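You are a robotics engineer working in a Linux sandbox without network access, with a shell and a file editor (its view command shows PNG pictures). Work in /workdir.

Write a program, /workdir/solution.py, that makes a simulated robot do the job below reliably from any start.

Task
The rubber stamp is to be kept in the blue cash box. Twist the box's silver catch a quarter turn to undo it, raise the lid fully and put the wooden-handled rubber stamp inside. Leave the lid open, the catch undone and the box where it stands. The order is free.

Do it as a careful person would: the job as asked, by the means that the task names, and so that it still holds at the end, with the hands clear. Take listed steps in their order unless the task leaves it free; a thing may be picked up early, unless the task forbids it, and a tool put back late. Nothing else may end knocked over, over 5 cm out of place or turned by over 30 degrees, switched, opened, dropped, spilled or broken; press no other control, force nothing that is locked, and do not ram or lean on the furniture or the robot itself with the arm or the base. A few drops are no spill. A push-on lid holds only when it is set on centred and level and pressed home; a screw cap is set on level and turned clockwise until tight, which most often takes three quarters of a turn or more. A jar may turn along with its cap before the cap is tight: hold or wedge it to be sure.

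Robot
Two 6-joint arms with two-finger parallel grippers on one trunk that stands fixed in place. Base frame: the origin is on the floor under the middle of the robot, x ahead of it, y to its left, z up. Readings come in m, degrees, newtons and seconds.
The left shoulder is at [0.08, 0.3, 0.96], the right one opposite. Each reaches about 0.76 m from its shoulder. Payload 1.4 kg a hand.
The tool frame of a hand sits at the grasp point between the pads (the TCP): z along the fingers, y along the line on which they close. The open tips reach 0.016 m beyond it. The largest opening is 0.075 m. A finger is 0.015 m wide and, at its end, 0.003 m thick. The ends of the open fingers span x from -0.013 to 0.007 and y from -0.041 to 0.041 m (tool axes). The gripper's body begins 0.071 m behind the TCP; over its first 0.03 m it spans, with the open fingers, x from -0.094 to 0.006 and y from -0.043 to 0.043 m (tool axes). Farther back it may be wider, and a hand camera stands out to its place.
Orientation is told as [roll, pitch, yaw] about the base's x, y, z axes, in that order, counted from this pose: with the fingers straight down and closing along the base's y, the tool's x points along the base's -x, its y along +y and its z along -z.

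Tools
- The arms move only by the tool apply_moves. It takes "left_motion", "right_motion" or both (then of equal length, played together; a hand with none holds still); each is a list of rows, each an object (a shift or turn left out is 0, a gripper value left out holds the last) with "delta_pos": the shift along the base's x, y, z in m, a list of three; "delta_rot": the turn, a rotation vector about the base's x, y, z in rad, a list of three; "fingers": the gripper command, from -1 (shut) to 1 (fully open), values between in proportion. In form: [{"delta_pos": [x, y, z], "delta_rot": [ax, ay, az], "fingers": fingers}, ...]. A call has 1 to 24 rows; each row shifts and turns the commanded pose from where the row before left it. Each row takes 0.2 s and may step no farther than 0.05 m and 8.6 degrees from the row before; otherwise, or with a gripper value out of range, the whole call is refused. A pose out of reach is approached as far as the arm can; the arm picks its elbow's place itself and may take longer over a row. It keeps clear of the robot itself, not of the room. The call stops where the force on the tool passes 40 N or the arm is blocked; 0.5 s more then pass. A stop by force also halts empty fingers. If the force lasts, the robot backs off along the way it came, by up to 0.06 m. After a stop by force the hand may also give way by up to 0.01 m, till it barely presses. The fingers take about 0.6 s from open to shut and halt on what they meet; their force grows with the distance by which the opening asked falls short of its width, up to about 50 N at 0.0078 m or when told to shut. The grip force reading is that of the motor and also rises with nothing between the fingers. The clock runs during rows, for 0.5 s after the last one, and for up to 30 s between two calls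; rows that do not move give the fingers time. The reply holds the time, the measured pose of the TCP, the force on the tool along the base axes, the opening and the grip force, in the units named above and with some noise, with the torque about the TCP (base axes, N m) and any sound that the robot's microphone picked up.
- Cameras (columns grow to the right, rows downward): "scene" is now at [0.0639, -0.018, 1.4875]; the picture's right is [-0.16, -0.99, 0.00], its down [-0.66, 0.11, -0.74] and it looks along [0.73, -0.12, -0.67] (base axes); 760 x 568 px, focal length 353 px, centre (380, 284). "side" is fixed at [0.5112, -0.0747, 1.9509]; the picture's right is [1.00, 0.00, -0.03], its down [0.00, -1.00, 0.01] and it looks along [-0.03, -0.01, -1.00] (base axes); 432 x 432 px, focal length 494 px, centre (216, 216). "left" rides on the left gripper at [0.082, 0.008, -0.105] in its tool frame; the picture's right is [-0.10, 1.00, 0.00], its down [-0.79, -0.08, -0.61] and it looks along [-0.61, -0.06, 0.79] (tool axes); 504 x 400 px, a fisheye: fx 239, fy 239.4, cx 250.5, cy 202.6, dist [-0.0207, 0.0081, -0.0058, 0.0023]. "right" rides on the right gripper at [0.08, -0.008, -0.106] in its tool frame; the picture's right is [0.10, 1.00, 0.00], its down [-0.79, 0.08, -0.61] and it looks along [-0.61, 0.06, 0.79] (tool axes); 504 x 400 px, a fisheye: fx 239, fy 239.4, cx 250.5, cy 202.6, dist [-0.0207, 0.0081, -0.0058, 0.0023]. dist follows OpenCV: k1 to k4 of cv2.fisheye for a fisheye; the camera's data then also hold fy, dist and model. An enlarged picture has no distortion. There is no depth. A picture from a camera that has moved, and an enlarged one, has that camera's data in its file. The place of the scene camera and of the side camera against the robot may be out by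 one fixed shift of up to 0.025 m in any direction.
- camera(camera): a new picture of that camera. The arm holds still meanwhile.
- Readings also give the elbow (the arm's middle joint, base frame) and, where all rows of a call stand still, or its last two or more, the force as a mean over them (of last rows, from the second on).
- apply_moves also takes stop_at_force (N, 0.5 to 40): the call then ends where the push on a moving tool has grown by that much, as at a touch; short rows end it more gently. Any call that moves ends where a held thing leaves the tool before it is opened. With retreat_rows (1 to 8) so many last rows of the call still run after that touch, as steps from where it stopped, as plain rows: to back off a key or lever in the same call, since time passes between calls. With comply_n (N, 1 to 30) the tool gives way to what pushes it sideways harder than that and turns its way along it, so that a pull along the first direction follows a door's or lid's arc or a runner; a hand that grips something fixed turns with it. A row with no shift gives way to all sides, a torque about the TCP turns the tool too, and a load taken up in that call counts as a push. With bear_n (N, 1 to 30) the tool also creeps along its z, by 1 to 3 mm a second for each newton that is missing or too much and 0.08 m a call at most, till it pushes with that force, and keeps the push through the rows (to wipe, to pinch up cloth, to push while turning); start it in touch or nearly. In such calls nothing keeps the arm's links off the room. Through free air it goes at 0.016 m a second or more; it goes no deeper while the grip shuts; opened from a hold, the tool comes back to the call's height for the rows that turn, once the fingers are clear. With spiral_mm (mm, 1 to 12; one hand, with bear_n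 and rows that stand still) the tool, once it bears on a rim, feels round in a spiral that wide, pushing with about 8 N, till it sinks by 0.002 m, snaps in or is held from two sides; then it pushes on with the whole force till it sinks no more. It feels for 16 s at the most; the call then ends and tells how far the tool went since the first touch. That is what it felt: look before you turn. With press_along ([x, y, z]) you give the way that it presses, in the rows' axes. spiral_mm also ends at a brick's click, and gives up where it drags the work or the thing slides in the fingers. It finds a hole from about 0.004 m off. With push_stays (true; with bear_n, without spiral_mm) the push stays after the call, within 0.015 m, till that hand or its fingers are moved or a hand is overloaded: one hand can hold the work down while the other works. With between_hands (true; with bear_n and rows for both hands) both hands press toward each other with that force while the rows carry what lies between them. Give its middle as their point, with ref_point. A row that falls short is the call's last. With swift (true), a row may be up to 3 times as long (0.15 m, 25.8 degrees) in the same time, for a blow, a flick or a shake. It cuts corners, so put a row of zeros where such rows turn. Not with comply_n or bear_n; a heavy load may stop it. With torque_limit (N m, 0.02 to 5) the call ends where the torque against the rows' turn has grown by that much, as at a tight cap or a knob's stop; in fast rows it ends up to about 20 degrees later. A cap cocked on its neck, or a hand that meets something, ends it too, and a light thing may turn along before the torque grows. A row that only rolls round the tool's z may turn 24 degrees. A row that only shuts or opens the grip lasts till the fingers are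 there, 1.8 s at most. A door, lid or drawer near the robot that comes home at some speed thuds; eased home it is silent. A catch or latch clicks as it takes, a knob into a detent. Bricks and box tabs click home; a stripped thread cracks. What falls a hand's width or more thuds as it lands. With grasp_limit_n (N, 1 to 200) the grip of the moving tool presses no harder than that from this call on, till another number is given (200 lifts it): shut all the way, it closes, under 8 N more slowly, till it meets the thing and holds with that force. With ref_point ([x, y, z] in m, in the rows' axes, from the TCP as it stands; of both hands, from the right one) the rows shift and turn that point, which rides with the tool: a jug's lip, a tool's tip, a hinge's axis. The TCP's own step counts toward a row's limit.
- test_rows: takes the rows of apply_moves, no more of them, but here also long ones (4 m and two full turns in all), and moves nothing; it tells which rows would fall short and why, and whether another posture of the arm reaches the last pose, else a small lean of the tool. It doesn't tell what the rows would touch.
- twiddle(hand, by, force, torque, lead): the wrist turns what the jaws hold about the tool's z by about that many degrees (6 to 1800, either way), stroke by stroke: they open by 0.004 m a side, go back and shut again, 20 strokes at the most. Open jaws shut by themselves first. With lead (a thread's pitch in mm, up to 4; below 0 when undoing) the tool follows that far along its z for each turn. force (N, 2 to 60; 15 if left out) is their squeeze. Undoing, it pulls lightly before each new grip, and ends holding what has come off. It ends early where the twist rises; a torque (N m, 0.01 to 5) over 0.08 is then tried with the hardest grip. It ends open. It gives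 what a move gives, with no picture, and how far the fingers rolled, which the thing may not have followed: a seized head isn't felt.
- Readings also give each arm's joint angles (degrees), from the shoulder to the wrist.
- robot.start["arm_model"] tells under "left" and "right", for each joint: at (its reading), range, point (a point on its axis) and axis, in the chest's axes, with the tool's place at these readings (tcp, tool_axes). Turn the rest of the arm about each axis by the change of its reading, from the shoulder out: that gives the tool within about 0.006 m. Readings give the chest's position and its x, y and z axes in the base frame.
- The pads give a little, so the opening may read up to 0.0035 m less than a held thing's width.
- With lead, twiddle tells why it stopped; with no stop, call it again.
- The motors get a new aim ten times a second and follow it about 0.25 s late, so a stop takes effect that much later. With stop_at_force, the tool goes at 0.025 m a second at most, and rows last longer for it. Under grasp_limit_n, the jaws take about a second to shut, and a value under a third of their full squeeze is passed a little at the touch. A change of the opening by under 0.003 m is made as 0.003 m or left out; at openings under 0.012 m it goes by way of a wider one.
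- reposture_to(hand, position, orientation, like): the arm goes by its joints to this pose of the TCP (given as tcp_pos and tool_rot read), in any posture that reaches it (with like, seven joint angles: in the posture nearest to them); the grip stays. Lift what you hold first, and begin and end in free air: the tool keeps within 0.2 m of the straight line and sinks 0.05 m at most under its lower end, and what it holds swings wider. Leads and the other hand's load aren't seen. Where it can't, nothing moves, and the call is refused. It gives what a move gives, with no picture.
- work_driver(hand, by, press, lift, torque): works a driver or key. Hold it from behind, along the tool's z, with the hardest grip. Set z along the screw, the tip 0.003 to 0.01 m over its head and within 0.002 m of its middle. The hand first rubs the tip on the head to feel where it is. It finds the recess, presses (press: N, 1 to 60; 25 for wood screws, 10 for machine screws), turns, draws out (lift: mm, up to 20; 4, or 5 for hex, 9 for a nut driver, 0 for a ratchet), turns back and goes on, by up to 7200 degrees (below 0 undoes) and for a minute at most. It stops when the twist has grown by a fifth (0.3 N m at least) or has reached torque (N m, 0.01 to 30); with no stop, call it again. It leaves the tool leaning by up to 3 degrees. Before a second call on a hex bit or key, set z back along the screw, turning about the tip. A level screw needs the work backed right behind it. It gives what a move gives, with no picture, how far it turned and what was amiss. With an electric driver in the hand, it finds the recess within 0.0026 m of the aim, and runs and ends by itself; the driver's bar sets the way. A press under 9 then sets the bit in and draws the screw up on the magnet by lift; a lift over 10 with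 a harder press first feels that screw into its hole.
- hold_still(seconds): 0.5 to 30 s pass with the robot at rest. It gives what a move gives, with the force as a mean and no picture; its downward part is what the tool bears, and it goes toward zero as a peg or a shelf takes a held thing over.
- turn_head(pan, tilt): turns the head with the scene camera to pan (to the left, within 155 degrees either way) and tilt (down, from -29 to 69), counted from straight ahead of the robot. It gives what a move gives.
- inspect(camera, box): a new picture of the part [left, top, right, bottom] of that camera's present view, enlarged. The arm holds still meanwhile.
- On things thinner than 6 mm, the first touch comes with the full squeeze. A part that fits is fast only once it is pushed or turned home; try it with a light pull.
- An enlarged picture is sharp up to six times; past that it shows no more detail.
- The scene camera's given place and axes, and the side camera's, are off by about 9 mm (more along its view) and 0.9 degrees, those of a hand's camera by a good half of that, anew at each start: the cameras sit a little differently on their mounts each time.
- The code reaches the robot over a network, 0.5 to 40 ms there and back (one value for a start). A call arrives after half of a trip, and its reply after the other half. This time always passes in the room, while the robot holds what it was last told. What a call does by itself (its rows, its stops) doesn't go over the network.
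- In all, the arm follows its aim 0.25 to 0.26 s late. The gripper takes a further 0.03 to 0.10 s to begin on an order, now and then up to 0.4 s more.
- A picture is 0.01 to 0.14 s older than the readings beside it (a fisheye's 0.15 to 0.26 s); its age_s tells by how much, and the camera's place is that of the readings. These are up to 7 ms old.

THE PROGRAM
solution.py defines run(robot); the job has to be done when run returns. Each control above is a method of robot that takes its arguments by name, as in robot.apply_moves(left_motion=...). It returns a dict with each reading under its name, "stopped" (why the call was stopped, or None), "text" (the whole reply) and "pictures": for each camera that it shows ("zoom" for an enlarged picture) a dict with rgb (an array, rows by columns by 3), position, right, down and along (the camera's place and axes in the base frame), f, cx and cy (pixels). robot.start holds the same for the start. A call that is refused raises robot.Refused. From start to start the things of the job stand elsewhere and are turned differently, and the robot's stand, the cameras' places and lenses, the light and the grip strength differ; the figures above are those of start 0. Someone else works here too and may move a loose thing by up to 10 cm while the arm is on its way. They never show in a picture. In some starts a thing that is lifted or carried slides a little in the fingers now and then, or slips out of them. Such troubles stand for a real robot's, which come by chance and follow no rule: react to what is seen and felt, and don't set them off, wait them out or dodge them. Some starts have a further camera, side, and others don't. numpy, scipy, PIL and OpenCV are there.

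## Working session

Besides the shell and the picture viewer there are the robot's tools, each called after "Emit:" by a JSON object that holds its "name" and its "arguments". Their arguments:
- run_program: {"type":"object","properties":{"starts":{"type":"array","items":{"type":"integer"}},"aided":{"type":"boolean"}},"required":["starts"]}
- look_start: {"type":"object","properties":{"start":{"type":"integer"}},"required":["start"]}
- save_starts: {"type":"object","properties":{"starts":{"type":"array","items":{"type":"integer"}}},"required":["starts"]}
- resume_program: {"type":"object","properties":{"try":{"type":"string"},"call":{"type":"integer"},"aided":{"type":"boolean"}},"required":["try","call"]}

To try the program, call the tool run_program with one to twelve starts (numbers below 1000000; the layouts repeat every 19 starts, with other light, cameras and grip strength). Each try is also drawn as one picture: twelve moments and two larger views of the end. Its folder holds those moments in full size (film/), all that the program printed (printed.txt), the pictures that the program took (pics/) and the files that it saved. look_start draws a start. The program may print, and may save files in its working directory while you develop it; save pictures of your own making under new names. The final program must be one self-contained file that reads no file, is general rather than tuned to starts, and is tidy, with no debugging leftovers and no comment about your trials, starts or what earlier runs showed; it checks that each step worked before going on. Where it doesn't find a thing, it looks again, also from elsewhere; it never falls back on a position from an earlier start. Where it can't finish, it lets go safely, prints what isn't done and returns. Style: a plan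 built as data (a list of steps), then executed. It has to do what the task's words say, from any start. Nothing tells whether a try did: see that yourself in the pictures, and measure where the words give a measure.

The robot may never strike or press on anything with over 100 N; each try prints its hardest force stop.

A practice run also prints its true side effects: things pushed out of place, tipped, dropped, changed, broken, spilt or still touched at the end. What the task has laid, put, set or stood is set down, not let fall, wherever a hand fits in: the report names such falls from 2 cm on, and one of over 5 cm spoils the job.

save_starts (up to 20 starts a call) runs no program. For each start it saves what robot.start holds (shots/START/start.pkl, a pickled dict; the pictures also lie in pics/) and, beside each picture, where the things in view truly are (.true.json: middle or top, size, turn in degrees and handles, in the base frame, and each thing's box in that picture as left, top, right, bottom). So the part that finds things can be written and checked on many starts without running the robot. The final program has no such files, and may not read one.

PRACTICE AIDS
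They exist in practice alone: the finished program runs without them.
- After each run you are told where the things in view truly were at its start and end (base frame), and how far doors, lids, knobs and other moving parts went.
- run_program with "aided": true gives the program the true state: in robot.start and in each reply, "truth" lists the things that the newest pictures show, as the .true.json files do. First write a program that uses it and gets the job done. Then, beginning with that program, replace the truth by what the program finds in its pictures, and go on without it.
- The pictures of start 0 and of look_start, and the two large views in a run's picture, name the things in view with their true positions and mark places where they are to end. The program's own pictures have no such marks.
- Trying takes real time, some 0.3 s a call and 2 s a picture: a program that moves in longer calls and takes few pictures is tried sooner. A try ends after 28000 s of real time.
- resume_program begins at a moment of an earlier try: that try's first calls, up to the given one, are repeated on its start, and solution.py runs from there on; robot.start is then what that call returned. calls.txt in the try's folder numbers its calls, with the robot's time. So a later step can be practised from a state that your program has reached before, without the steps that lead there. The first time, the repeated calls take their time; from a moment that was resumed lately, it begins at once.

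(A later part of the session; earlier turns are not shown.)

```bash
cd /workdir; cat src/e_plan.py
```

```text
# ---------------------------------------------------------------- planning
#
# A score is the least margin that a plan leaves, in mm to the nearest obstacle or degrees to a joint's limit,
# less a little for awkwardness. path(box) gives a plan's tool poses for wherever the box is then seen to be.

Plan = namedtuple('Plan', 'score arm opening pad path tools')
FEASIBLE, COMFORTABLE = 3.5, 6


def best_of(plans):
    return max(plans, key=lambda plan: plan.score)


def tool_axes(yaw, pitch, roll):
    """With all three zero the fingers point ahead and the camera hangs below them."""
    return rot(Z, yaw) @ rot(Y, 90 + pitch) @ rot(Z, roll)


def tool_at(R, pad, point):
    """The tool pose with axes R that brings its point pad to a point."""
    return pose(R, point - (R @ pad[..., None])[..., 0])


def bearing(arm, point):
    offset = point - arm.shoulder
    return np.degrees(np.arctan2(offset[..., 1], offset[..., 0]))


def margins(arm, tools, opening, *groups, most=200, bulk=0):
    """For rows of tool poses: the joint room, and the clearance from each group of obstacles if worth working out.

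    Against the last group, all but the fingers count as thicker by bulk.
    """
    q = ik(arm, tools)
    room = joint_room(q)
    least = room.min(1)
    some = np.argsort(-np.minimum(least, 15), kind='stable')[:min(most, np.sum(least > -25))]
    gaps = np.full((len(groups),) + room.shape, -99.)
    if len(some):
        stride = 1 if len(some) < 100 else 3
        centres, radii = arm_balls(arm, q[some], opening, stride)
        thicker = radii + bulk * (np.arange(len(radii)) >= 2 * len(FINGER) / stride)
        gaps[:, some] = [nearest(centres, obstacles, thicker if obstacles is groups[-1] else radii) for obstacles in groups]
    return (room, *(np.where(gaps == -99, np.minimum(room, 0) - 99, gaps)))


def wing_top(angle):
    """Where a finger lies on the catch's wing as it rolls the wing over."""
    a = np.radians(angle)
    return np.stack([0 * a - 110, 12.5 * np.sin(a), 29 + 13 * np.cos(a) + 2.5 * np.sin(a)], -1) * MM


OVER_THE_WING = np.array([-15, 0, 22]) * MM


def plan_catch(arms, box, around):
    """How to lay the flat of a finger on the wing. The plan's path takes points in the box's frame."""
    near = around + [(box, part) for part in (SHUT_BOX, TAB, PIN, HOOK_SWEEP)]
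    points = np.vstack([wing_top(0) + OVER_THE_WING, wing_top(np.array([0, 45, 90]))])

    def plan(arm, side, opening):
        pad = np.array([-0.003, side * (opening / 2 + 0.004), 0.009])

        def score(P):
            R = tool_axes(*P.T)
            room, gap = (m.min(1) for m in margins(arm, tool_at(R[:, None], pad, apply(box, points)), opening, near))
            flat = R @ unit(np.array([0, side, 0.13])) @ box[:3, :3]
            tilt, across = np.degrees(np.arccos(-flat[:, 2])), np.degrees(np.arcsin(flat[:, 1]))
            awkward = 1.5 * ramp(tilt, 20, 40) + np.maximum(tilt - 35, 0) + 4 * ramp(np.abs(across - 17), 2, 35) + (opening > 0)
            return np.minimum(np.minimum(room / 2, gap), 8) + np.minimum(room, 30) / 30 + np.minimum(gap, 15) / 20 - awkward + 3

        P, best = search(score, [bearing(arm, box[:3, 3]), 20, -90 * side], [85, 22, 27], 800)
        R = tool_axes(*P)
        return Plan(best, arm, opening, pad, lambda box, point: tool_at(R, pad, apply(box, point)), tool_at(R, pad, apply(box, points)))

    return best_of(plan(*way) for way in itertools.product(arms, (-1, 1), (0, FULL_OPENING)))


TAB_GRIP, OFF_THE_TAB = np.array([-93.5, -68, 62]) * MM, -0.025 * X


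def plan_lid(arms, box, around):
    """How to pinch the lid's tab, by its faces or by its ends, and go round with it.

    The plan's path takes the lid's angle and an offset in the lid's frame. The tab may turn between the pads.
    """
    angles, pad = np.array([0, 0, 25, 50, 72, 90, 102.]), np.array([-0.001, 0, 0.011])
    offsets = np.vstack([OFF_THE_TAB, np.zeros((len(angles) - 1, 3))])

    def plan(arm, roll):
        by_ends = roll % 180 == 0
        width = np.ptp(TAB, axis=0)[1 if by_ends else 2]

        def path(P, box, angle, offset=0):
            share = np.asarray(angle) / 100
            spin, lean, skew = (P[..., k] * (1 - share) + P[..., k + 1] * share for k in (0, 2, 4))
            R = rot(X, roll + lean) @ rot(Y, 90) @ rot(Z, skew) @ rot(Y, spin)
            return box @ lid_pose(angle) @ tool_at(R, pad, TAB_GRIP + offset + P[..., 6:] * Y)

        def score(P):
            room, gap, face = margins(arm, path(P[:, None], box, angles, offsets), width, around + [(box, WING_SWEEP)],
                                      [(box, TRAY), (box @ lid_pose(angles), LID)], bulk=0.018)
            reach = np.minimum(room[:, :-1].min(1), room[:, -1] + 20)
            awkward = np.abs(P[:, 2:6]).mean(1) / 20 + (1 if by_ends else np.abs(P[:, 0] - P[:, 1]) / 100)
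            margin = np.minimum(np.minimum(reach / 2, gap.min(1) + 2), np.minimum(2 * face.min(1) + 6, 8))
            return margin + np.minimum(room.min(1), 30) / 20 - awkward

        P, best = search(score, np.zeros(7), [105, 105, 10, 10, 10, 10, 0 if by_ends else 0.015], 1000, rounds=8)
        return Plan(best, arm, width + 0.021, pad, lambda *where: path(P, *where), path(P, box, angles, offsets))

    return best_of(plan(*way) for way in itertools.product(arms, (-90, 0, 90, 180)))


def between(first, last, share):
    """Places of the box on the way from one to another."""
    x, y = (first[k, 3] * (1 - share) + last[k, 3] * share for k in (0, 1))
    return stand(x, y, yaw_of(first) + share * yaw_of(inv(first) @ last), TABLE_Z)


SQUEEZE, BOX_DRAG, DRAG_RADIUS = 9.5, 7, 0.115


def drag_on(box, goal):
    """The force and the torque that it takes to slide the box towards a goal."""
    shift, turn = (goal - box)[:3, 3], np.radians(yaw_of(inv(box) @ goal)) * DRAG_RADIUS
    size = np.sqrt(shift @ shift + turn ** 2 + 1e-12)
    return BOX_DRAG * shift / size, BOX_DRAG * DRAG_RADIUS * turn / size


def grasp_forces(contacts, force, torque):
    """The forces at two opposite contacts (each a point and an outward normal) that add up to a force and a torque."""
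    points, normals = np.swapaxes(contacts, 0, 1)
    forces, along = force / 2 - SQUEEZE * normals, np.cross(Z, normals)
    rub = (torque - np.cross(points, forces)[:, 2].sum()) / np.cross(points, along)[:, 2].sum()
    return forces + np.clip(rub, -0.4 * SQUEEZE, 0.4 * SQUEEZE) * along, rub


def rub_needed(pair, box, goal):
    """The friction (N) that each of a pair of hands needs in order to slide the box towards a goal."""
    force, torque = drag_on(box, goal)
    return abs(grasp_forces([plan.pad for plan in pair], force @ box[:3, :3], torque)[1])


def plan_swivel(arms, box, goal, lid, around):
    """How two shut hands hold the tray between their tips to slide it to a goal.

    Gives two plans, whose path takes the box's first and last place, the share of the way and a distance off the face.
    Their pad field holds the point that is touched and the outward normal there.
    """
    shares, offs = np.array([0, 0, 0.5, 1, 1]), np.array([30, 10, 10, 10, 30]) * MM
    tips, pad = finger_points(0), 0.014 * Z
    tips = tips[tips[:, 2] > 0.011] - pad

    def plan(arm, point, outward):
        def path(P, box, goal, share, off=0):
            place = between(box, goal, share)
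            R = tool_axes(P[..., 0] + P[..., 1] * share, P[..., 2], P[..., 3])
            normal = place[..., :3, :3] @ outward
            depth = np.max(-(normal[..., None, :] @ R)[..., 0, :] @ tips.T, -1) + off
            return tool_at(R, pad, apply(place, point) + depth[..., None] * normal)

        def score(P):
            tools = path(P[:, None], box, goal, shares, offs)
            room, gap, face = margins(arm, tools, 0, around, box_parts(between(box, goal, shares), lid), most=90)
            glancing = dot(tools[..., :3, 2], between(box, goal, shares)[:, :3, :3] @ outward).max(1)
            margin = np.minimum(np.minimum(room / 2, gap - 3), 3 * face - 20).min(1)
            return np.minimum(margin, 9) - 6 * ramp(glancing, -0.6, 0) - np.abs(P[:, 3]) / 200

        turn = yaw_of(inv(box) @ goal)
        P, best = search(score, [bearing(arm, apply(box, point)), turn / 2, 35, 0], [80, abs(turn) / 2, 30, 105], 600, 40, 5)
        return Plan(best, arm, 0, np.array([point, outward]), lambda *where: path(P, *where), path(P, box, goal, shares, offs))

    def merit(pair):
        return min(plan.score for plan in pair) + sum(plan.score for plan in pair) / 10 - 1.5 * rub_needed(pair, box, goal)

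    pairs = []
    for axis in (1, 0):
        outward, along = np.eye(3)[axis] * np.sign(box[1, axis] + goal[1, axis]), np.eye(3)[1 - axis]
        sides = [[plan(arm, (sign * outward + offset * along) * TRAY[1] + 0.035 * Z, sign * outward)
                  for offset in (-0.78, -0.4, 0, 0.4, 0.78)] for arm, sign in zip(arms, (1, -1))]
        pairs += itertools.product(*sides)
        if merit(max(pairs, key=merit)) > COMFORTABLE:
            break
    return list(max(pairs, key=merit))


def slides_both_ways(arms, first, last, around):
    for box, goal in ((first, last), (last, first)):
        pair = plan_swivel(arms, box, goal, 0, around)
        if min(plan.score for plan in pair) < 0 or rub_needed(pair, box, goal) > 0.25 * SQUEEZE:
            return False
    return True


STAMP_OPENING, KNOB_PAD = 0.06, np.array([-0.002, 0, 0.005])
OVER_THE_RIM = 0.068


def backed_off(tool):
    return pose(p=0.018 * Z - 0.04 * tool[..., :3, 2]) @ tool


def knob_margin(arm, R, knob, around, extra=()):
    """The margin with the pads at the knob, backed off from there and in any extra poses that follow from the first."""
    tool = tool_at(R, KNOB_PAD, knob)
    tools = np.stack([tool, backed_off(tool)] + [shift @ tool for shift in extra], 1)
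    return np.minimum(*margins(arm, tools, STAMP_OPENING, around, most=400)).min(1)


def plan_pick(arm, stamp, around, lean=None):
    """How to take the stamp by its knob. The plan's pad field holds the tool's pitch and roll, which lean can fix."""
    knob = apply(stamp, KNOB)

    def score(P):
        R = tool_axes(*P.T)
        tool = tool_at(R, KNOB_PAD, knob)
        own = np.minimum(*(nearest(apply(tool, finger_points(opening)), [(stamp, STAMP_BLOCK), (stamp, STAMP_NECK)])
                           for opening in (2 * KNOB_RADIUS, STAMP_OPENING)))
        margin = np.minimum(knob_margin(arm, R, knob, around), 2 * own + 10)
        askew = np.degrees(np.arcsin(np.abs(R[:, :, 1] @ stamp[:3, 2])))
        return np.minimum(margin, 14) - askew / 20 - np.abs(P[:, 0] - bearing(arm, knob)) / 50 - np.abs(P[:, 1] - 40) / 50

    middle, span = ((40, 0), (42, 64)) if lean is None else (lean, (0, 0))
    P, best = search(score, np.r_[bearing(arm, knob), middle], np.r_[85, span], 600 if lean is None else 60, rounds=6)
    return Plan(best, arm, STAMP_OPENING, P[1:], lambda knob: tool_at(tool_axes(*P), KNOB_PAD, knob), None)


def plan_drop(arm, box, height, around, lean=None):
    """How to set the stamp down in the open box with its knob at a height. The pad field is as for plan_pick."""
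    reach = 0.041 if height > 2 * KNOB_RADIUS else 0.075

    def knob(P, box):
        return apply(box, P[..., 3:] @ np.eye(2, 3) + (FLOOR_OF_TRAY + height) * Z)

    def score(P):
        margin = knob_margin(arm, tool_axes(*P[:, :3].T), knob(P, box), around + hollow_box(box), [pose(p=OVER_THE_RIM * Z)])
        return np.minimum(margin, 14) - np.abs(P[:, 2]) / 10 - P[:, 1] / 30 - 10 * np.linalg.norm(P[:, 3:], axis=1) + 2

    middle, span = ((55, 0), (20, 25)) if lean is None else (lean, (0, 0))
    P, best = search(score, np.r_[bearing(arm, box[:3, 3]), middle, 0, 0], np.r_[80, span, 0.081 - reach, 0.121 - reach], 1500)
    return Plan(best, arm, STAMP_OPENING, P[1:3], lambda box: tool_at(tool_axes(*P[:3]), KNOB_PAD, knob(P, box)), None)


def reach_knobs(arm, knobs, lean, around):
    """For each place of the knob, the best margin with the tool at this pitch and roll, and the yaw that gives it."""
    yaws = bearing(arm, knobs) + np.array([0, -20, 20, -40, 40, -60, 60])[:, None]
    scores = np.array([knob_margin(arm, tool_axes(yaw, *lean), knobs, around) for yaw in yaws])
    return scores.max(0), np.take_along_axis(yaws, np.argmax(np.minimum(scores, 16), 0)[None], 0)[0]


def route(arm, start, goal, opening, obstacles, load=None):
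    """Joint angles that lead from start to goal clear of the obstacles; a load (points in the tool's frame) stays low."""
    def gaps(q, stride=1):
        gap = clearance(arm, q, opening, obstacles, stride)
        return gap if load is None else np.minimum(gap, nearest(apply(fk(arm, q), load), obstacles) + 12)

    def way_out(q):
        """Short straight steps of the tool into freer air."""
        steps, directions = [q], unit(surface(block(-1, 1, -1, 1, -1, 1), MM))
        for _ in range(3):
            now = gaps(steps[-1])
            if now > 22:
                break
            tries = ik(arm, pose(p=directions[:, None] * [[0.005], [0.01]]) @ fk(arm, steps[-1]))
            gain = np.where(joint_room(tries).min(1) > 0, gaps(tries).sum(1) - 2 * now, 0)
            if gain.max() < 3:
                break
            steps.append(tries[np.argmax(gain), 1])
        return steps

    goal = np.clip(goal, Q_LOW, Q_HIGH)
    head, tail = (way_out(start), way_out(goal)[::-1]) if np.abs(goal - start).max() > 12 else ([start], [goal])
    first, last = head[-1], tail[0]
    shares = np.linspace(0, 1, int(np.clip(np.abs(last - first).max() / 2.5, 12, 40)))
    bulges = np.stack([np.sin(np.pi * shares) ** 0.8, np.sin(2 * np.pi * shares)], 1)

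    def paths(P):
        return np.clip(first + shares[:, None] * (last - first) + bulges @ P.reshape(-1, 2, 6), Q_LOW, Q_HIGH)

    def score(P):
        q = paths(P)
        cost = np.mean((np.maximum(40 - gaps(q, 7), 0) / 10) ** 3, 1) + np.linalg.norm(np.diff(q, axis=1), axis=2).sum(1) / 50
        if load is not None:
            carried = apply(fk(arm, q), load)
            height, ahead = carried[..., 2].min(2) - TABLE_Z, carried[..., 0].mean(2)
            cost += np.mean(np.maximum(height - 0.02, 0) / 0.03 + 6 * ramp(-ahead, -0.56, -0.46), 1)
        return -cost

    path = paths(np.zeros(12))[0]
    straight = gaps(path)
    if load is not None or np.any(straight < np.minimum(np.interp(shares, [0, 0.3, 0.7, 1], [straight[0] - 2, 35, 35, straight[-1] - 2]), 35)):
        for width in (15, 35, 60):
            path = paths(search(score, np.zeros(12), np.repeat([width, width / 2], 6), 60, 32, 6)[0])[0]
            if gaps(path).min() > min(12, straight[0] - 3, straight[-1] - 3):
                break
        else:
            raise Trouble('there is no free way for the %s arm' % arm.hand)
    path = np.vstack([head, path[1:-1], tail])
    pace = np.clip(gaps(path, 3)[1:] / 8, 2, 6 if load is None else 3)
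    pace[-2:] = np.minimum(pace[-2:], (4, 2))
    clock = np.r_[0, np.cumsum(1.15 * rows_needed(arm, path, pace) + 1e-6)]
    return np.stack([np.interp(np.linspace(0, clock[-1], 2 + int(clock[-1]))[1:], clock, angles) for angles in path.T], 1)


def viewpoint(arm, near, points, obstacles, merit=lambda eyes: 0):
    """Joint angles close to near at which the hand's camera has the points in its picture; merit rates its place."""
    leeway, near = arm.hide_hand(arm.lens).leeway(), np.clip(near, Q_LOW, Q_HIGH)

    def score(P):
        to_camera = arm.eye @ inv(fk(arm, near + P))
        pixels = np.minimum(leeway(apply(to_camera, points)), 30)
        shown = np.mean(ramp(pixels, -5, 20) + pixels / 100, 1)
        safe = np.minimum(clearance(arm, near + P, arm.opening, obstacles, 5) - 40, 2 * joint_room(near + P) - 10)
        return 2 * shown + merit(inv(to_camera)[:, :3, 3]) + np.minimum(safe, 0) / 20 - np.linalg.norm(P, axis=1) / 200

    return near + search(score, np.zeros(6), [45, 50, 60, 50, 60, 70], 1200, 100, 9)[0]
```

```bash
cd /workdir; cat src/f_job.py src/g_run.py
```

```text
# ---------------------------------------------------------------- the job

READY = np.array([0, 0, 85, 35, 0, 0.])
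PARKED = {'left': np.array([12, -22, 102, 45, 0, 0.]), 'right': np.array([-12, -22, 102, 45, 0, 0.])}
WORKTOP, AROUND_BOX = corners(block(420, 900, -480, 400, 900, 960)), corners(block(-125, 125, -135, 135, 0, 80))
AROUND_STAMP, STAMP_MATCH = corners(block(-60, 60, -60, 60, -30, 50)), 0.48
SWIVELS = (0, 15, -15, 20, -20, 25, -25, 30, -30, 40, -40, 50, -50, 60, -60)


class Job:
    """The robot and what it knows of the box and the stamp."""

    def __init__(self, robot):
        self.robot, self.belief = robot, Belief()
        self.arms = self.left, self.right = [Arm(robot, hand, self.belief) for hand in SHOULDER]
        self.head = View(robot.start['pictures']['scene'])
        self.hands_up = self.box_found = self.box_measured = self.box_touched = False
        self.catch, self.lid, self.front_votes = None, 0, 0
        self.first_place = self.catch_turn = self.stamp = self.holder = self.held = self.taken_at = None
        self.way_is_clear = self.misled = False

    @property
    def box(self):
        return self.belief.box()

    @property
    def home(self):
        """Where the box is to stay."""
        return self.box if self.first_place is None else self.first_place

    # ------------------------------------------------------------ getting about

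    def around(self, stamp=True, room=ROOM):
        known = stamp and self.stamp is not None
        return room + ([(self.stamp, STAMP_BLOCK), (self.stamp, STAMP_HANDLE)] if known else [])

    def obstacles(self, arm, room=ROOM):
        other = [part for other in self.arms if other is not arm for part in arm_bounds(other, other.q)]
        return self.around(room=room) + other + (hollow_box(self.box, self.lid) if self.box_found else [])

    def go(self, arm, goal, room=ROOM):
        arm.travel(route(arm, arm.q, goal, arm.opening, self.obstacles(arm, room)))

    def park(self, but=None):
        for arm in self.arms:
            if arm is not but:
                if np.abs(arm.q - PARKED[arm.hand]).max() > 8:
                    self.go(arm, PARKED[arm.hand])
                arm.anchor()

    def take_arm(self, arm, opening):
        self.park(but=arm)
        arm.grip(opening)
        return arm

    def raise_hands(self):
        if not self.hands_up:
            drive({arm: [ik(arm, pose(p=0.11 * Z) @ arm.tool)] for arm in self.arms})
            self.hands_up = True
        for change in ([0, 0, 0, 0, 0, 0], [0, -10, 10, -10, 15, 0], [0, -10, 10, 0, -15, 25]):
            for arm in self.arms:
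                if not arm.calibrated:
                    arm.grip(FULL_OPENING)
                    drive({arm: [READY + change]})
                    arm.calibrate()
        drive({arm: [PARKED[arm.hand]] for arm in self.arms})
        self.park()
        self.turn_head(-3, 43)

    def hands_ready(self):
        return all(arm.calibrated for arm in self.arms)

    def turn_head(self, pan, tilt):
        self.robot.turn_head(pan=pan, tilt=tilt)
        self.head = take_picture(self.robot, 'scene')
        self.belief.loosen('head', HEAD / 4)

    def head_camera(self, mean=None):
        return twist(self.belief.part('head', mean), self.head.pose[:3, 3]) @ self.head.pose

    def head_view(self, points):
        """An enlarged picture of the points from the head, with the arms marked as hiding what is behind them."""
        to_camera = inv(self.head_camera())
        view = take_picture(self.robot, 'scene', self.head.frame(apply(to_camera, points)))
        for arm in self.arms:
            centres, radii = arm_balls(arm, arm.q, arm.opening)
            centres = apply(to_camera, centres)
            for pixel, radius in zip(view.project(centres), (radii + 0.015) * view.focal[0] / np.maximum(centres[:, 2], 0.1)):
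                cv2.circle(view.hidden, np.clip(pixel, -4000, 4000).astype(int), int(radius), 1, -1)
        return view

    def head_turns(self):
        """Lets the caller look, and look again with the head turned to either side."""
        self.park()
        yield
        for pan, tilt in ((-25, 45), (20, 45), (-3, 43)):
            self.park()
            self.turn_head(pan, tilt)
            yield

    # ------------------------------------------------------------ seeing the box

    def find_box(self):
        for _ in self.head_turns():
            if self.spot_box():
                return
        raise Trouble('the blue cash box is not to be seen')

    def spot_box(self):
        """Finds the box, its front and the angle of its lid from the head."""
        view, camera = self.head_view(WORKTOP + [0, 0, 0.18 * (self.catch is not None)] * (WORKTOP > 0.95)), self.head_camera()
        cover, before, to_camera = blue_cover(view), self.box, inv(camera)

        def score(P):
            return np.array([cover(to_camera @ stand(x, y, yaw, TABLE_Z), lid) for x, y, yaw, lid in P])

        if self.box_found:
            lids = (0,) if self.catch is None else (0, LID_OPEN)
            fits = [search(score, [*before[:2, 3], yaw_of(before), lid], [0.12, 0.12, 60, 0], 400, 40, 8) for lid in lids]
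            P = max(fits, key=lambda fit: fit[1])[0]
        else:
            blue = blur(ramp(view.blue, -0.25, 0.15) * (1 - view.hidden), 0.05 * view.focal[0])
            ray = camera[:3, :3] @ view.rays(np.unravel_index(np.argmax(blue), blue.shape)[::-1])
            middle = camera[:3, 3] + ray * (TABLE_Z + 0.06 - camera[2, 3]) / ray[2]
            P = search(score, [*middle[:2], 0, 0], [0.08, 0.08, 100, 0], 250, 40, 6)[0]
        self.belief.move_box(stand(*P[:3], TABLE_Z), [0.015, 0.015, 3])
        if not all(self.belief.see_box(view, self.head_camera, P[3]) for _ in range(2)):
            self.belief.move_box(before, np.zeros(3))
            return False
        if not self.box_found:
            view = self.head_view(apply(self.box, AROUND_BOX))
            self.belief.see_box(view, self.head_camera, 0)
            self.tell_front(view, self.head_camera())
        elif self.first_place is not None and not self.box_touched and np.linalg.norm((self.box - before)[:3, 3]) > 0.025:
            self.first_place = self.box @ inv(before) @ self.first_place
        self.box_found, self.box_touched, self.lid = True, False, P[3]
        return True

    def tell_front(self, view, camera):
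        """Adds a picture's evidence on which of the long faces has the catch."""
        M = inv(camera) @ self.box
        self.front_votes += silver_votes(view, M) - silver_votes(view, M @ stand(0, 0, 180))
        if self.front_votes < 0:
            self.front_votes *= -1
            self.belief.move_box(self.box @ stand(0, 0, 180), np.zeros(3))

    def see_box(self, arm, view=None):
        self.belief.fade(arm.hand + ' play', 0.92)
        self.belief.loosen('box', [0.5 * MM, 0.5 * MM, 0.1])
        view = view or arm.view()
        return self.belief.see_box(view, arm.camera, self.lid) and self.belief.see_box(view, arm.camera, self.lid)

    def survey_box(self, arm, near, **options):
        """Fixes the hand's place against the box from a viewpoint close to the joint angles near."""
        points = options.pop('points', apply(self.box, surface(SHUT_BOX, 0.09)))
        self.go(arm, viewpoint(arm, near, points, self.obstacles(arm), **options))
        view = arm.view()
        if not self.see_box(arm, view):
            raise Trouble('the box is not where it was seen')
        return view

    def measure_box(self):
        """Looks at the box with both hands, which also shows how far the head's camera is out."""
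        def facing(eyes):
            return ramp(np.abs(unit(apply(inv(self.box), eyes))[:, 0]), 0.3, 0.7) * (self.front_votes < 6)

        for arm in self.arms:
            self.park(but=arm)
            self.tell_front(self.survey_box(arm, PARKED[arm.hand], merit=facing), arm.camera())
        self.park()
        self.box_measured = True

    def touch_box(self, spread):
        self.first_place, self.box_touched = self.home, True
        self.belief.loosen('box', spread)

    # ------------------------------------------------------------ making room

    def nearest_place(self, *planners, start, stamp=True):
        """The place of the box, turned as little as possible from start, at which all these planners succeed.

        A box that has an end towards the robot may also be turned about a point near one of its ends.
        """
        pivots = (0, 0.07, -0.07) if abs(start[0, 1]) > 0.7 else (0,)
        moves = [(abs(turn) + 200 * abs(pivot), turn, pivot) for turn in SWIVELS for pivot in pivots if turn or not pivot]
        tried = []
        for cost, turn, pivot in sorted(moves, key=lambda move: move[0]):
            place, score = start @ turn_about(pivot * Y, rot(Z, turn)), np.inf
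            for planner in planners:
                if score > -5:
                    score = min(score, planner(self.arms, place, self.around(stamp)).score)
            if score > FEASIBLE and turn == 0 or score > COMFORTABLE and slides_both_ways(self.arms, start, place, self.around(stamp)):
                return place
            tried.append((score - cost / 20, place))
        score, place = max(tried, key=lambda scored: scored[0])
        if score < -2:
            raise Trouble('it is out of reach, however the box is turned')
        return place

    def box_is_at(self, place, within=0.008):
        return np.linalg.norm(apply(self.box, corners(TRAY)) - apply(place, corners(TRAY)), axis=1).max() < within

    def swivel(self, goal):
        """Slides the box to a goal between the tips of both hands."""
        plans = plan_swivel(self.arms, self.box, goal, self.lid, self.around())
        if min(plan.score for plan in plans) < -3:
            raise Trouble('the hands cannot get at both sides of the box')
        pairs, before, loaded = [(plan.arm, plan) for plan in plans], self.box, self.stamp_is_inside()
        for arm, plan in pairs:
            arm.grip(0)
            self.survey_box(arm, ik(arm, plan.path(self.box, goal, 0, 0.03)))
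            self.go(arm, ik(arm, plan.path(self.box, goal, 0, 0.03)))
            self.see_box(arm)
        box = self.box
        if np.linalg.norm((box - before)[:3, 3]) > 0.03:
            raise Trouble('the box is not where it was seen')
        goal = goal if self.first_place is not None else box @ inv(before) @ goal

        force, torque = drag_on(box, goal)

        def squeeze(shares, firm, driving=0, off=0):
            axes, contacts = between(box, goal, shares)[:, :3, :3], np.array([plan.pad for plan in plans])
            forces = np.array([grasp_forces(contacts, force @ R, torque)[0] for R in axes])
            forces = driving * forces - (1 - driving) * firm * SQUEEZE * contacts[:, 1]
            drive({arm: arm.leads(plan.path(box, goal, shares, off), (axes @ forces[:, k, :, None])[..., 0])
                   for k, (arm, plan) in enumerate(pairs)}, 1.5)

        for arm, plan in pairs:
            arm.creep(plan.path(box, goal, 0, 0.005), 3, 2 * MM)
        self.touch_box([0.005, 0.005, 2])
        shares = np.zeros(1)
        try:
            squeeze(shares, 0.2)
            for share in np.linspace(0, 1, 2 + int(abs(yaw_of(inv(box) @ goal)) / 15))[1:]:
                shares = np.linspace(shares[-1], share, 4)
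                self.belief.move_box(between(box, goal, share), np.zeros(3))
                squeeze(shares, 1, 1)
                if any((arm.tool - plan.path(box, goal, share))[:3, 3] @ self.box[:3, :3] @ plan.pad[1] < -0.02 for arm, plan in pairs):
                    raise Trouble('a finger has slipped off the box')
        finally:
            squeeze(shares[-1:], 0)
            squeeze(shares[-1:], 0, off=0.03)
        self.find_box()
        if loaded:
            self.stamp = self.box @ inv(before) @ self.stamp

    def make_room(self, planner, place, what):
        """A plan for the box as it stands, once it has been slid, if need be, towards the goal that place gives."""
        plan, goal = planner(self.arms, self.box, self.around()), None
        for _ in range(3):
            if plan.score > FEASIBLE:
                break
            goal = place() if goal is None else goal
            if self.box_is_at(goal, 0.012):
                break
            self.swivel(goal)
            plan = planner(self.arms, self.box, self.around())
        if plan.score < 0:
            raise Trouble(what + ' is out of reach')
        return plan

    def put_box_back(self):
        self.swivel(self.home)

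    def box_is_back(self):
        return self.box_is_at(self.home, 0.022)

    # ------------------------------------------------------------ the catch

    def catch_place(self, stamp=True):
        """Where the box has to stand for the catch; if it must be turned for the lid too, the one turn serves both."""
        around = self.around(stamp)
        if self.catch_turn is None or plan_catch(self.arms, self.home @ self.catch_turn, around).score < FEASIBLE:
            planners = [plan_catch] if plan_lid(self.arms, self.home, around).score > FEASIBLE else [plan_lid, plan_catch]
            self.catch_turn = inv(self.home) @ self.nearest_place(*planners, start=self.home, stamp=stamp)
        return self.home @ self.catch_turn

    def see_catch(self, arm, near):
        box = self.box

        def facing(eyes):
            local = apply(inv(box), eyes) - CATCH_PIVOT
            return ramp(-unit(local)[:, 0], 0, 0.45) - 3 * np.abs(np.linalg.norm(local, axis=1) - 0.22)

        points = np.vstack([surface(SHUT_BOX, 0.13), surface(HOOK_SWEEP, 0.03)])
        view = self.survey_box(arm, near, points=apply(box, points), merit=facing)
        M = inv(arm.camera()) @ self.box
        close = arm.view(view.frame(apply(M, corners(HOOK_SWEEP)), 0.9))
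        angle = catch_angle(close, inv(close.pose) @ view.pose @ M)
        if angle is None:
            if self.catch is None:
                self.tell_front(view, arm.camera())
            raise Trouble('the catch is not to be seen')
        self.catch = angle

    def undo_catch(self):
        """Lays a finger on the catch's wing and rolls it over, so that nothing pushes the box sideways."""
        plan = self.make_room(plan_catch, self.catch_place, 'the catch')
        arm = self.take_arm(plan.arm, plan.opening)
        near = ik(arm, plan.path(self.box, wing_top(0) + OVER_THE_WING))
        self.see_catch(arm, near)
        if self.catch_is_undone():
            return
        top = wing_top(np.clip(self.catch, 0, 60)) - 2 * MM * Y
        self.go(arm, ik(arm, plan.path(self.box, top + 2 * OVER_THE_WING)))
        self.see_box(arm)
        try:
            arm.slide([plan.path(self.box, top + OVER_THE_WING)])
            arm.creep(plan.path(self.box, top + 0.01 * Z), 3)
            self.see_box(arm)
            arm.creep(plan.path(self.box, top + 0.004 * Z), 4)
            self.touch_box([0.002, 0.002, 0.7])
            felt_level = self.roll_wing(arm, plan, top)
< truncated lines 316-429 >
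...st_angles(arm, pose(tool_axes(bearing(arm, points.mean(0)), 30, 0), points.mean(0) + [-0.1, 0, 0.15]))
        self.go(arm, viewpoint(arm, near, points, self.obstacles(arm), self.clear_sight(points)))

    def confirm_stamp(self, guess):
        """Takes a close look with a hand at where the stamp seems to be."""
        middle = apply(guess, 0.03 * Z)
        arm = self.left if middle[1] > self.box[1, 3] else self.right
        self.look_with_hand(arm, apply(guess, STAMP_POINTS))
        camera = arm.camera()
        view = arm.view(arm.lens.frame(apply(inv(camera), middle + AROUND_STAMP), 0.7))
        score, stamp = self.refit_stamp(view, camera, guess)
        self.stamp = stamp if score > STAMP_MATCH else None
        return self.stamp is not None

    def find_stamp(self):
        """Looks from the head, and then with each hand into the box and around it."""
        self.stamp = None
        for _ in self.head_turns():
            guesses = self.stamp_guesses(self.head_view(WORKTOP), self.head_camera(), 0.8)
            score, stamp = 0, None
            for guess in guesses:
                fit = self.refit_stamp(self.head_view(apply(guess, 0.03 * Z) + AROUND_STAMP), self.head_camera(), guess)
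                score, stamp = fit if fit[0] > score else (score, stamp)
                if score > STAMP_MATCH and stamp[2, 2] > 0.9 and not self.misled:
                    self.stamp = stamp
                    return
            if score > 0.3 and self.confirm_stamp(stamp):
                return
        floor = surface(block(-50, 50, -90, 90, 30, 31), 0.05)
        for shift, arm in itertools.product((0 * X, 0.19 * X, -0.2 * Y, 0.2 * Y), (self.right, self.left)):
            points = apply(self.box, floor) + shift
            self.look_with_hand(arm, points)
            view, camera = arm.view(), arm.camera()
            if any(map(self.confirm_stamp, self.stamp_guesses(view, camera, np.linalg.norm(points.mean(0) - camera[:3, 3]))[:2])):
                return
        raise Trouble('the stamp is not to be seen')

    def clear_sight(self, points, reach=0.22):
        walls = hollow_box(self.box, self.lid)
        return lambda eyes: 2 * in_sight(eyes, points, walls).mean(1) - 4 * np.abs(np.linalg.norm(eyes - points.mean(0), axis=1) - reach)

    def fit_stamp(self, arm, stamp, shift, turn, swing=0):
        """The stamp's pose in the hand's camera, close to a guess; it may have swung about the line of the pads."""
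        camera = arm.camera()
        finder = self.stamp_finder(arm.view(), camera, apply(stamp, KNOB))
        M = inv(camera) @ stamp
        knob = apply(M, KNOB)
        side = unit(np.cross(knob, Y))
        axes = np.array([side, np.cross(unit(knob), side), unit(knob)])

        def place(P):
            R = rot(arm.eye[:3, 1], P[..., 6]) @ rot(camera[2, :3], P[..., 3]) @ rot(camera[0, :3], P[..., 4]) @ rot(camera[1, :3], P[..., 5])
            return pose(p=P[..., :3] @ axes) @ turn_about(knob, R) @ M

        P, score = finder.fit(place, np.r_[shift, shift, 0.6 * shift, turn, 5, 5, swing], 2500)
        return place(P) if score > STAMP_MATCH else None

    def see_stamp(self, arm, shift):
        """Fixes the resting stamp's place against the hand. Its known height settles what the picture leaves open in depth."""
        M = self.fit_stamp(arm, self.stamp, shift, 25)
        if M is None:
            self.stamp, self.misled = None, True
            raise Trouble('the stamp is not where it was seen')
        ray = unit(arm.camera()[:3, :3] @ apply(M, KNOB))
        self.belief.take_in(lambda mean: apply(arm.camera(mean) @ M, KNOB)[2:], self.knob[2:], np.hypot(MM, 5 * MM * ray[2]))
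        seen = arm.camera() @ M
        shift = apply(seen, KNOB) - self.knob
        shift -= ray * shift[2] * ray[2] / (ray[2] ** 2 + 0.04)
        self.stamp = pose(p=shift * [1, 1, 0]) @ turn_about(self.knob, rot(Z, yaw_of(seen @ inv(self.stamp)))) @ self.stamp

    def survey_stamp(self, arm, near):
        points = apply(self.stamp, STAMP_POINTS)
        self.go(arm, viewpoint(arm, near, points, self.obstacles(arm), self.clear_sight(points)))
        self.see_stamp(arm, 0.035)

    # ------------------------------------------------------------ moving the stamp

    def has_stamp(self, arm):
        return 0.011 < arm.opening < 0.037

    def check_grip(self, swing=12):
        """Makes sure that the stamp is still held, and sees how."""
        arm = self.holder
        if not self.has_stamp(arm):
            raise Trouble('the stamp is not between the fingers')
        M = self.fit_stamp(arm, arm.tool @ self.held, 0.012, 12, swing)
        if M is not None:
            self.held = inv(arm.eye) @ M

    def pick_stamp(self, plan):
        arm, planned = self.take_arm(plan.arm, plan.opening), self.knob
        self.survey_stamp(arm, ik(arm, backed_off(plan.path(self.knob))))
        if np.linalg.norm(self.knob - planned) > 0.025:
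            raise Trouble('the stamp is not where it was seen')
        self.go(arm, ik(arm, backed_off(plan.path(self.knob))), TABLE)
        arm.creep(backed_off(plan.path(self.knob)), 2, 2 * MM)
        self.see_stamp(arm, 0.014)
        tool, upright = plan.path(self.knob), self.stamp[2, 2] > 0.9
        tool = tool @ pose(p=(plan.score > 10) * 0.004 * Z)
        arm.creep(pose(p=-0.012 * tool[:3, 2] + 0.003 * Z) @ tool, 2, 2 * MM)
        arm.creep(tool, 5, 1.5 * MM)
        arm.grip(0, 25)
        self.holder, self.held, self.taken_at, self.stamp = arm, inv(arm.tool) @ self.stamp, arm.tool, None
        if not self.has_stamp(arm):
            raise Trouble('the fingers have missed the stamp')
        lifts = [pose(p=0.008 * Z - 0.003 * tool[:3, 2]) @ tool, backed_off(tool)] if upright else [pose(p=0.07 * Z) @ tool]
        arm.slide(lifts)
        self.check_grip(12 if upright else 100)

    def lowered(self, tool):
        """The tool's pose, moved up or down till the stamp that it holds just rests."""
        points = apply(tool @ self.held, STAMP_POINTS)
        return pose(p=(self.ground(points.mean(0)) - points[:, 2].min()) * Z) @ tool

    def set_stamp_down(self, place, height):
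        """Carries the stamp to a height over the tool pose that place gives, lowers it and lets go."""
        arm = self.holder
        goal = ik(arm, pose(p=height * Z) @ self.lowered(place()))
        arm.travel(route(arm, arm.q, goal, arm.opening, self.obstacles(arm, room=TABLE), apply(self.held, STAMP_POINTS)))
        if self.over_box(arm.tool[:3, 3]):
            view = arm.view()
            view.hide(apply(arm.eye @ self.held, STAMP_POINTS), 8)
            self.see_box(arm, view)
        arm.creep(pose(p=height * Z) @ self.lowered(place()), 2, 3 * MM)
        self.check_grip()
        tool = self.lowered(place())
        arm.slide([pose(p=h * Z) @ tool for h in np.linspace(height, 0.012, 3)[1:]])
        arm.creep(pose(p=0.005 * Z) @ tool, 2, 2 * MM)
        arm.slide([pose(p=-0.006 * Z) @ tool], pace=0.6)
        self.stamp = tool @ self.held
        arm.grip(STAMP_OPENING)
        self.holder = None
        arm.slide([tool, backed_off(tool)])
        self.stamp = self.nearest_rest(self.stamp)
        self.survey_stamp(arm, arm.q)

    def nearest_rest(self, stamp):
        """The resting pose with the knob in the same place that is most like a given pose."""
        yaws = np.arange(0, 360, 3.)
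        rests = np.concatenate([stand(0, 0, yaws) @ rest for rest in RESTS] + [stand(0, 0, yaws) @ rest @ stand(0, 0, 180) for rest in RESTS])
        rest, knob = rests[np.argmax(np.sum(rests[:, :3, :3] * stamp[:3, :3], (1, 2)))], apply(stamp, KNOB)
        return pose(p=np.r_[(knob - apply(rest, KNOB))[:2], self.ground(knob)]) @ rest

    def best_pick(self, box, lid):
        return best_of(plan_pick(arm, self.stamp, TABLE + box_parts(box, lid)) for arm in self.arms)

    def drops(self, box, arms, lean=None):
        height = self.knob[2] - self.ground(self.knob)
        plans = [plan_drop(arm, box, height, TABLE, lean) for arm in arms]
        return [plan for plan in plans if plan.score > COMFORTABLE]

    def relay_stamp(self, swept=()):
        """Moves the stamp to a bare spot from which a hand can best take it into the box, clear of the swept balls."""
        def planner(_, box, __):
            return self.best_pick(box, self.lid)

        pick = self.make_room(planner, lambda: self.nearest_place(planner, start=self.box), 'the stamp')
        self.park()
        spots, free = bare_table(self.head_view(WORKTOP), self.head_camera())
        knobs = spots + (self.knob[2] - self.ground(self.knob)) * Z
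        usable = (free > 0.038) & (np.linalg.norm(knobs - self.knob, axis=1) > 0.04)
        usable &= nearest(spots[:, None] + 0.03 * Z, box_parts(self.box, 0) + box_parts(self.home, 0)) > 50
        for centres, radii in swept:
            usable &= np.all(np.linalg.norm(spots[:, None] + 0.04 * Z - centres, axis=2) - radii > 0.07, 1)
        chosen = np.random.default_rng(0).permutation(np.flatnonzero(usable))[:400]
        if not len(chosen):
            raise Trouble('there is no free spot for the stamp')
        knobs, free, later = knobs[chosen], free[chosen], TABLE + box_parts(self.home, LID_OPEN)
        give, yaws = reach_knobs(pick.arm, knobs, pick.pad, TABLE + box_parts(self.box, self.lid))
        merits = [np.minimum(reach_knobs(pick.arm, knobs, (38, 0), later)[0], 14) - 10]
        for drop in self.drops(self.home, self.arms):
            onward = np.linalg.norm(knobs - drop.path(self.home)[:3, 3], axis=1)
            merits.append(np.minimum(reach_knobs(drop.arm, knobs, drop.pad, later)[0], 14) - 10 * onward)
        far = np.linalg.norm(knobs - self.knob, axis=1) * (10 + abs(pick.pad[1]))
        best = np.argmax(np.max(merits, 0) + 3 * np.minimum(give - 8, 0) + 100 * np.minimum(free, 0.07) - far)
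        if give[best] < FEASIBLE:
            raise Trouble('there is no free spot for the stamp')
        self.pick_stamp(pick)
        self.set_stamp_down(lambda: tool_at(tool_axes(yaws[best], *pick.pad), KNOB_PAD, knobs[best]), 0.02)

    def clear_the_way(self):
        """Moves the stamp first if it is in the way of the work on the box, or awkward to take once the lid is up."""
        if self.stamp is None:
            self.find_stamp()
        place = self.catch_place(stamp=False)
        turned = not self.box_is_at(place)

        def work(around):
            return [plan_catch(self.arms, place, around), plan_lid(self.arms, place, around)] + (plan_swivel(self.arms, self.home, place, 0, around) if turned else [])

        freely, later = work(ROOM), self.best_pick(self.home, LID_OPEN)
        in_the_way = any(plan.score < min(free.score - 1.5, COMFORTABLE) for plan, free in zip(work(self.around()), freely))
        in_the_way |= turned and not slides_both_ways(self.arms, self.home, place, self.around())
        if in_the_way or later.score < 10 or abs(later.pad[1]) > 15:
            freely += plan_swivel(self.arms, place, self.home, 0, ROOM) if turned else []
            swept = [arm_balls(plan.arm, q, plan.opening, 5) for plan in freely for q in ik(plan.arm, plan.tools)]
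            self.relay_stamp(swept + [(self.home[None, :3, 3], 0.14)] * turned)
        self.way_is_clear = True

    def put_stamp_inside(self):
        """Takes the stamp into the box with one hand if it can, else to a spot from which it can."""
        if self.stamp is None:
            self.find_stamp()
        if self.stamp_is_inside():
            return
        around, pick = TABLE + box_parts(self.box, self.lid), self.best_pick(self.box, self.lid)
        ways = [(plan_pick(drop.arm, self.stamp, around, drop.pad), drop) for drop in self.drops(self.box, self.arms)]
        ways += [(pick, drop) for drop in self.drops(self.box, [pick.arm], pick.pad) if abs(pick.pad[1]) < 30]
        ways = [way for way in ways if way[0].score > COMFORTABLE]
        if not ways:
            return self.relay_stamp()
        pick, drop = max(ways, key=lambda way: min(way[0].score, way[1].score))
        arm = self.take_arm(pick.arm, pick.opening)
        self.survey_box(arm, ik(arm, pose(p=OVER_THE_RIM * Z) @ drop.path(self.box)))
        self.pick_stamp(pick)
        self.set_stamp_down(lambda: drop.path(self.box), OVER_THE_RIM)

    def stamp_is_inside(self):
        if self.stamp is None or self.lid == 0:
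            return False
        return self.over_box(apply(self.stamp, STAMP_POINTS), TRAY + 0.004).all()

    # ------------------------------------------------------------ after trouble

    def let_go(self):
        """Sets down what a hand may still hold, and draws both arms back."""
        arm = self.holder
        if arm is not None and self.has_stamp(arm):
            self.set_stamp_down(lambda: self.taken_at, 0.02)
        elif arm is not None:
            self.holder = None
            arm.grip(STAMP_OPENING)
        self.park()

    def recover(self):
        self.let_go()
        if self.box_found:
            self.find_box()


# ---------------------------------------------------------------- the plan

Step = namedtuple('Step', 'name act done tries needs')


def build_plan():
    """Each step has a check of its own, and is tried till that passes, once the checks that it needs have passed."""
    box_found, stamp_found = (lambda job: job.box_found), (lambda job: job.stamp is not None)
    return [
        Step('raise the hands and check their cameras', Job.raise_hands, Job.hands_ready, 2, []),
        Step('find the cash box', Job.find_box, box_found, 2, []),
        Step('measure where it stands', Job.measure_box, lambda job: job.box_measured, 2, [box_found]),
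        Step('find the stamp', Job.find_stamp, stamp_found, 1, [box_found]),
        Step('clear the way', Job.clear_the_way, lambda job: job.way_is_clear, 4, [box_found, stamp_found]),
        Step('undo the catch', Job.undo_catch, Job.catch_is_undone, 6, [box_found]),
        Step('raise the lid', Job.raise_lid, Job.lid_is_up, 5, [Job.catch_is_undone]),
        Step('leave the box where it stood', Job.put_box_back, Job.box_is_back, 4, [box_found]),
        Step('put the stamp inside', Job.put_stamp_inside, Job.stamp_is_inside, 10, [Job.lid_is_up]),
    ]


def attempt(job, act):
    try:
        act(job)
        return True
    except (Trouble, job.robot.Refused) as trouble:
        print('Trouble:', trouble)
        return False


def run(robot):
    job, plan = Job(robot), build_plan()
    for _ in range(2):
        for step in plan:
            for _ in range(step.tries if all(need(job) for need in step.needs) else 0):
                if not step.done(job) and not attempt(job, step.act):
                    attempt(job, Job.recover)
        attempt(job, Job.recover)
        undone = [step.name for step in plan[5:] if not step.done(job)]
        if not undone:
            print('Done: the catch is undone, the lid is up and the stamp is in the box.')
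            return
    print('Not done:', '; '.join(undone))
```

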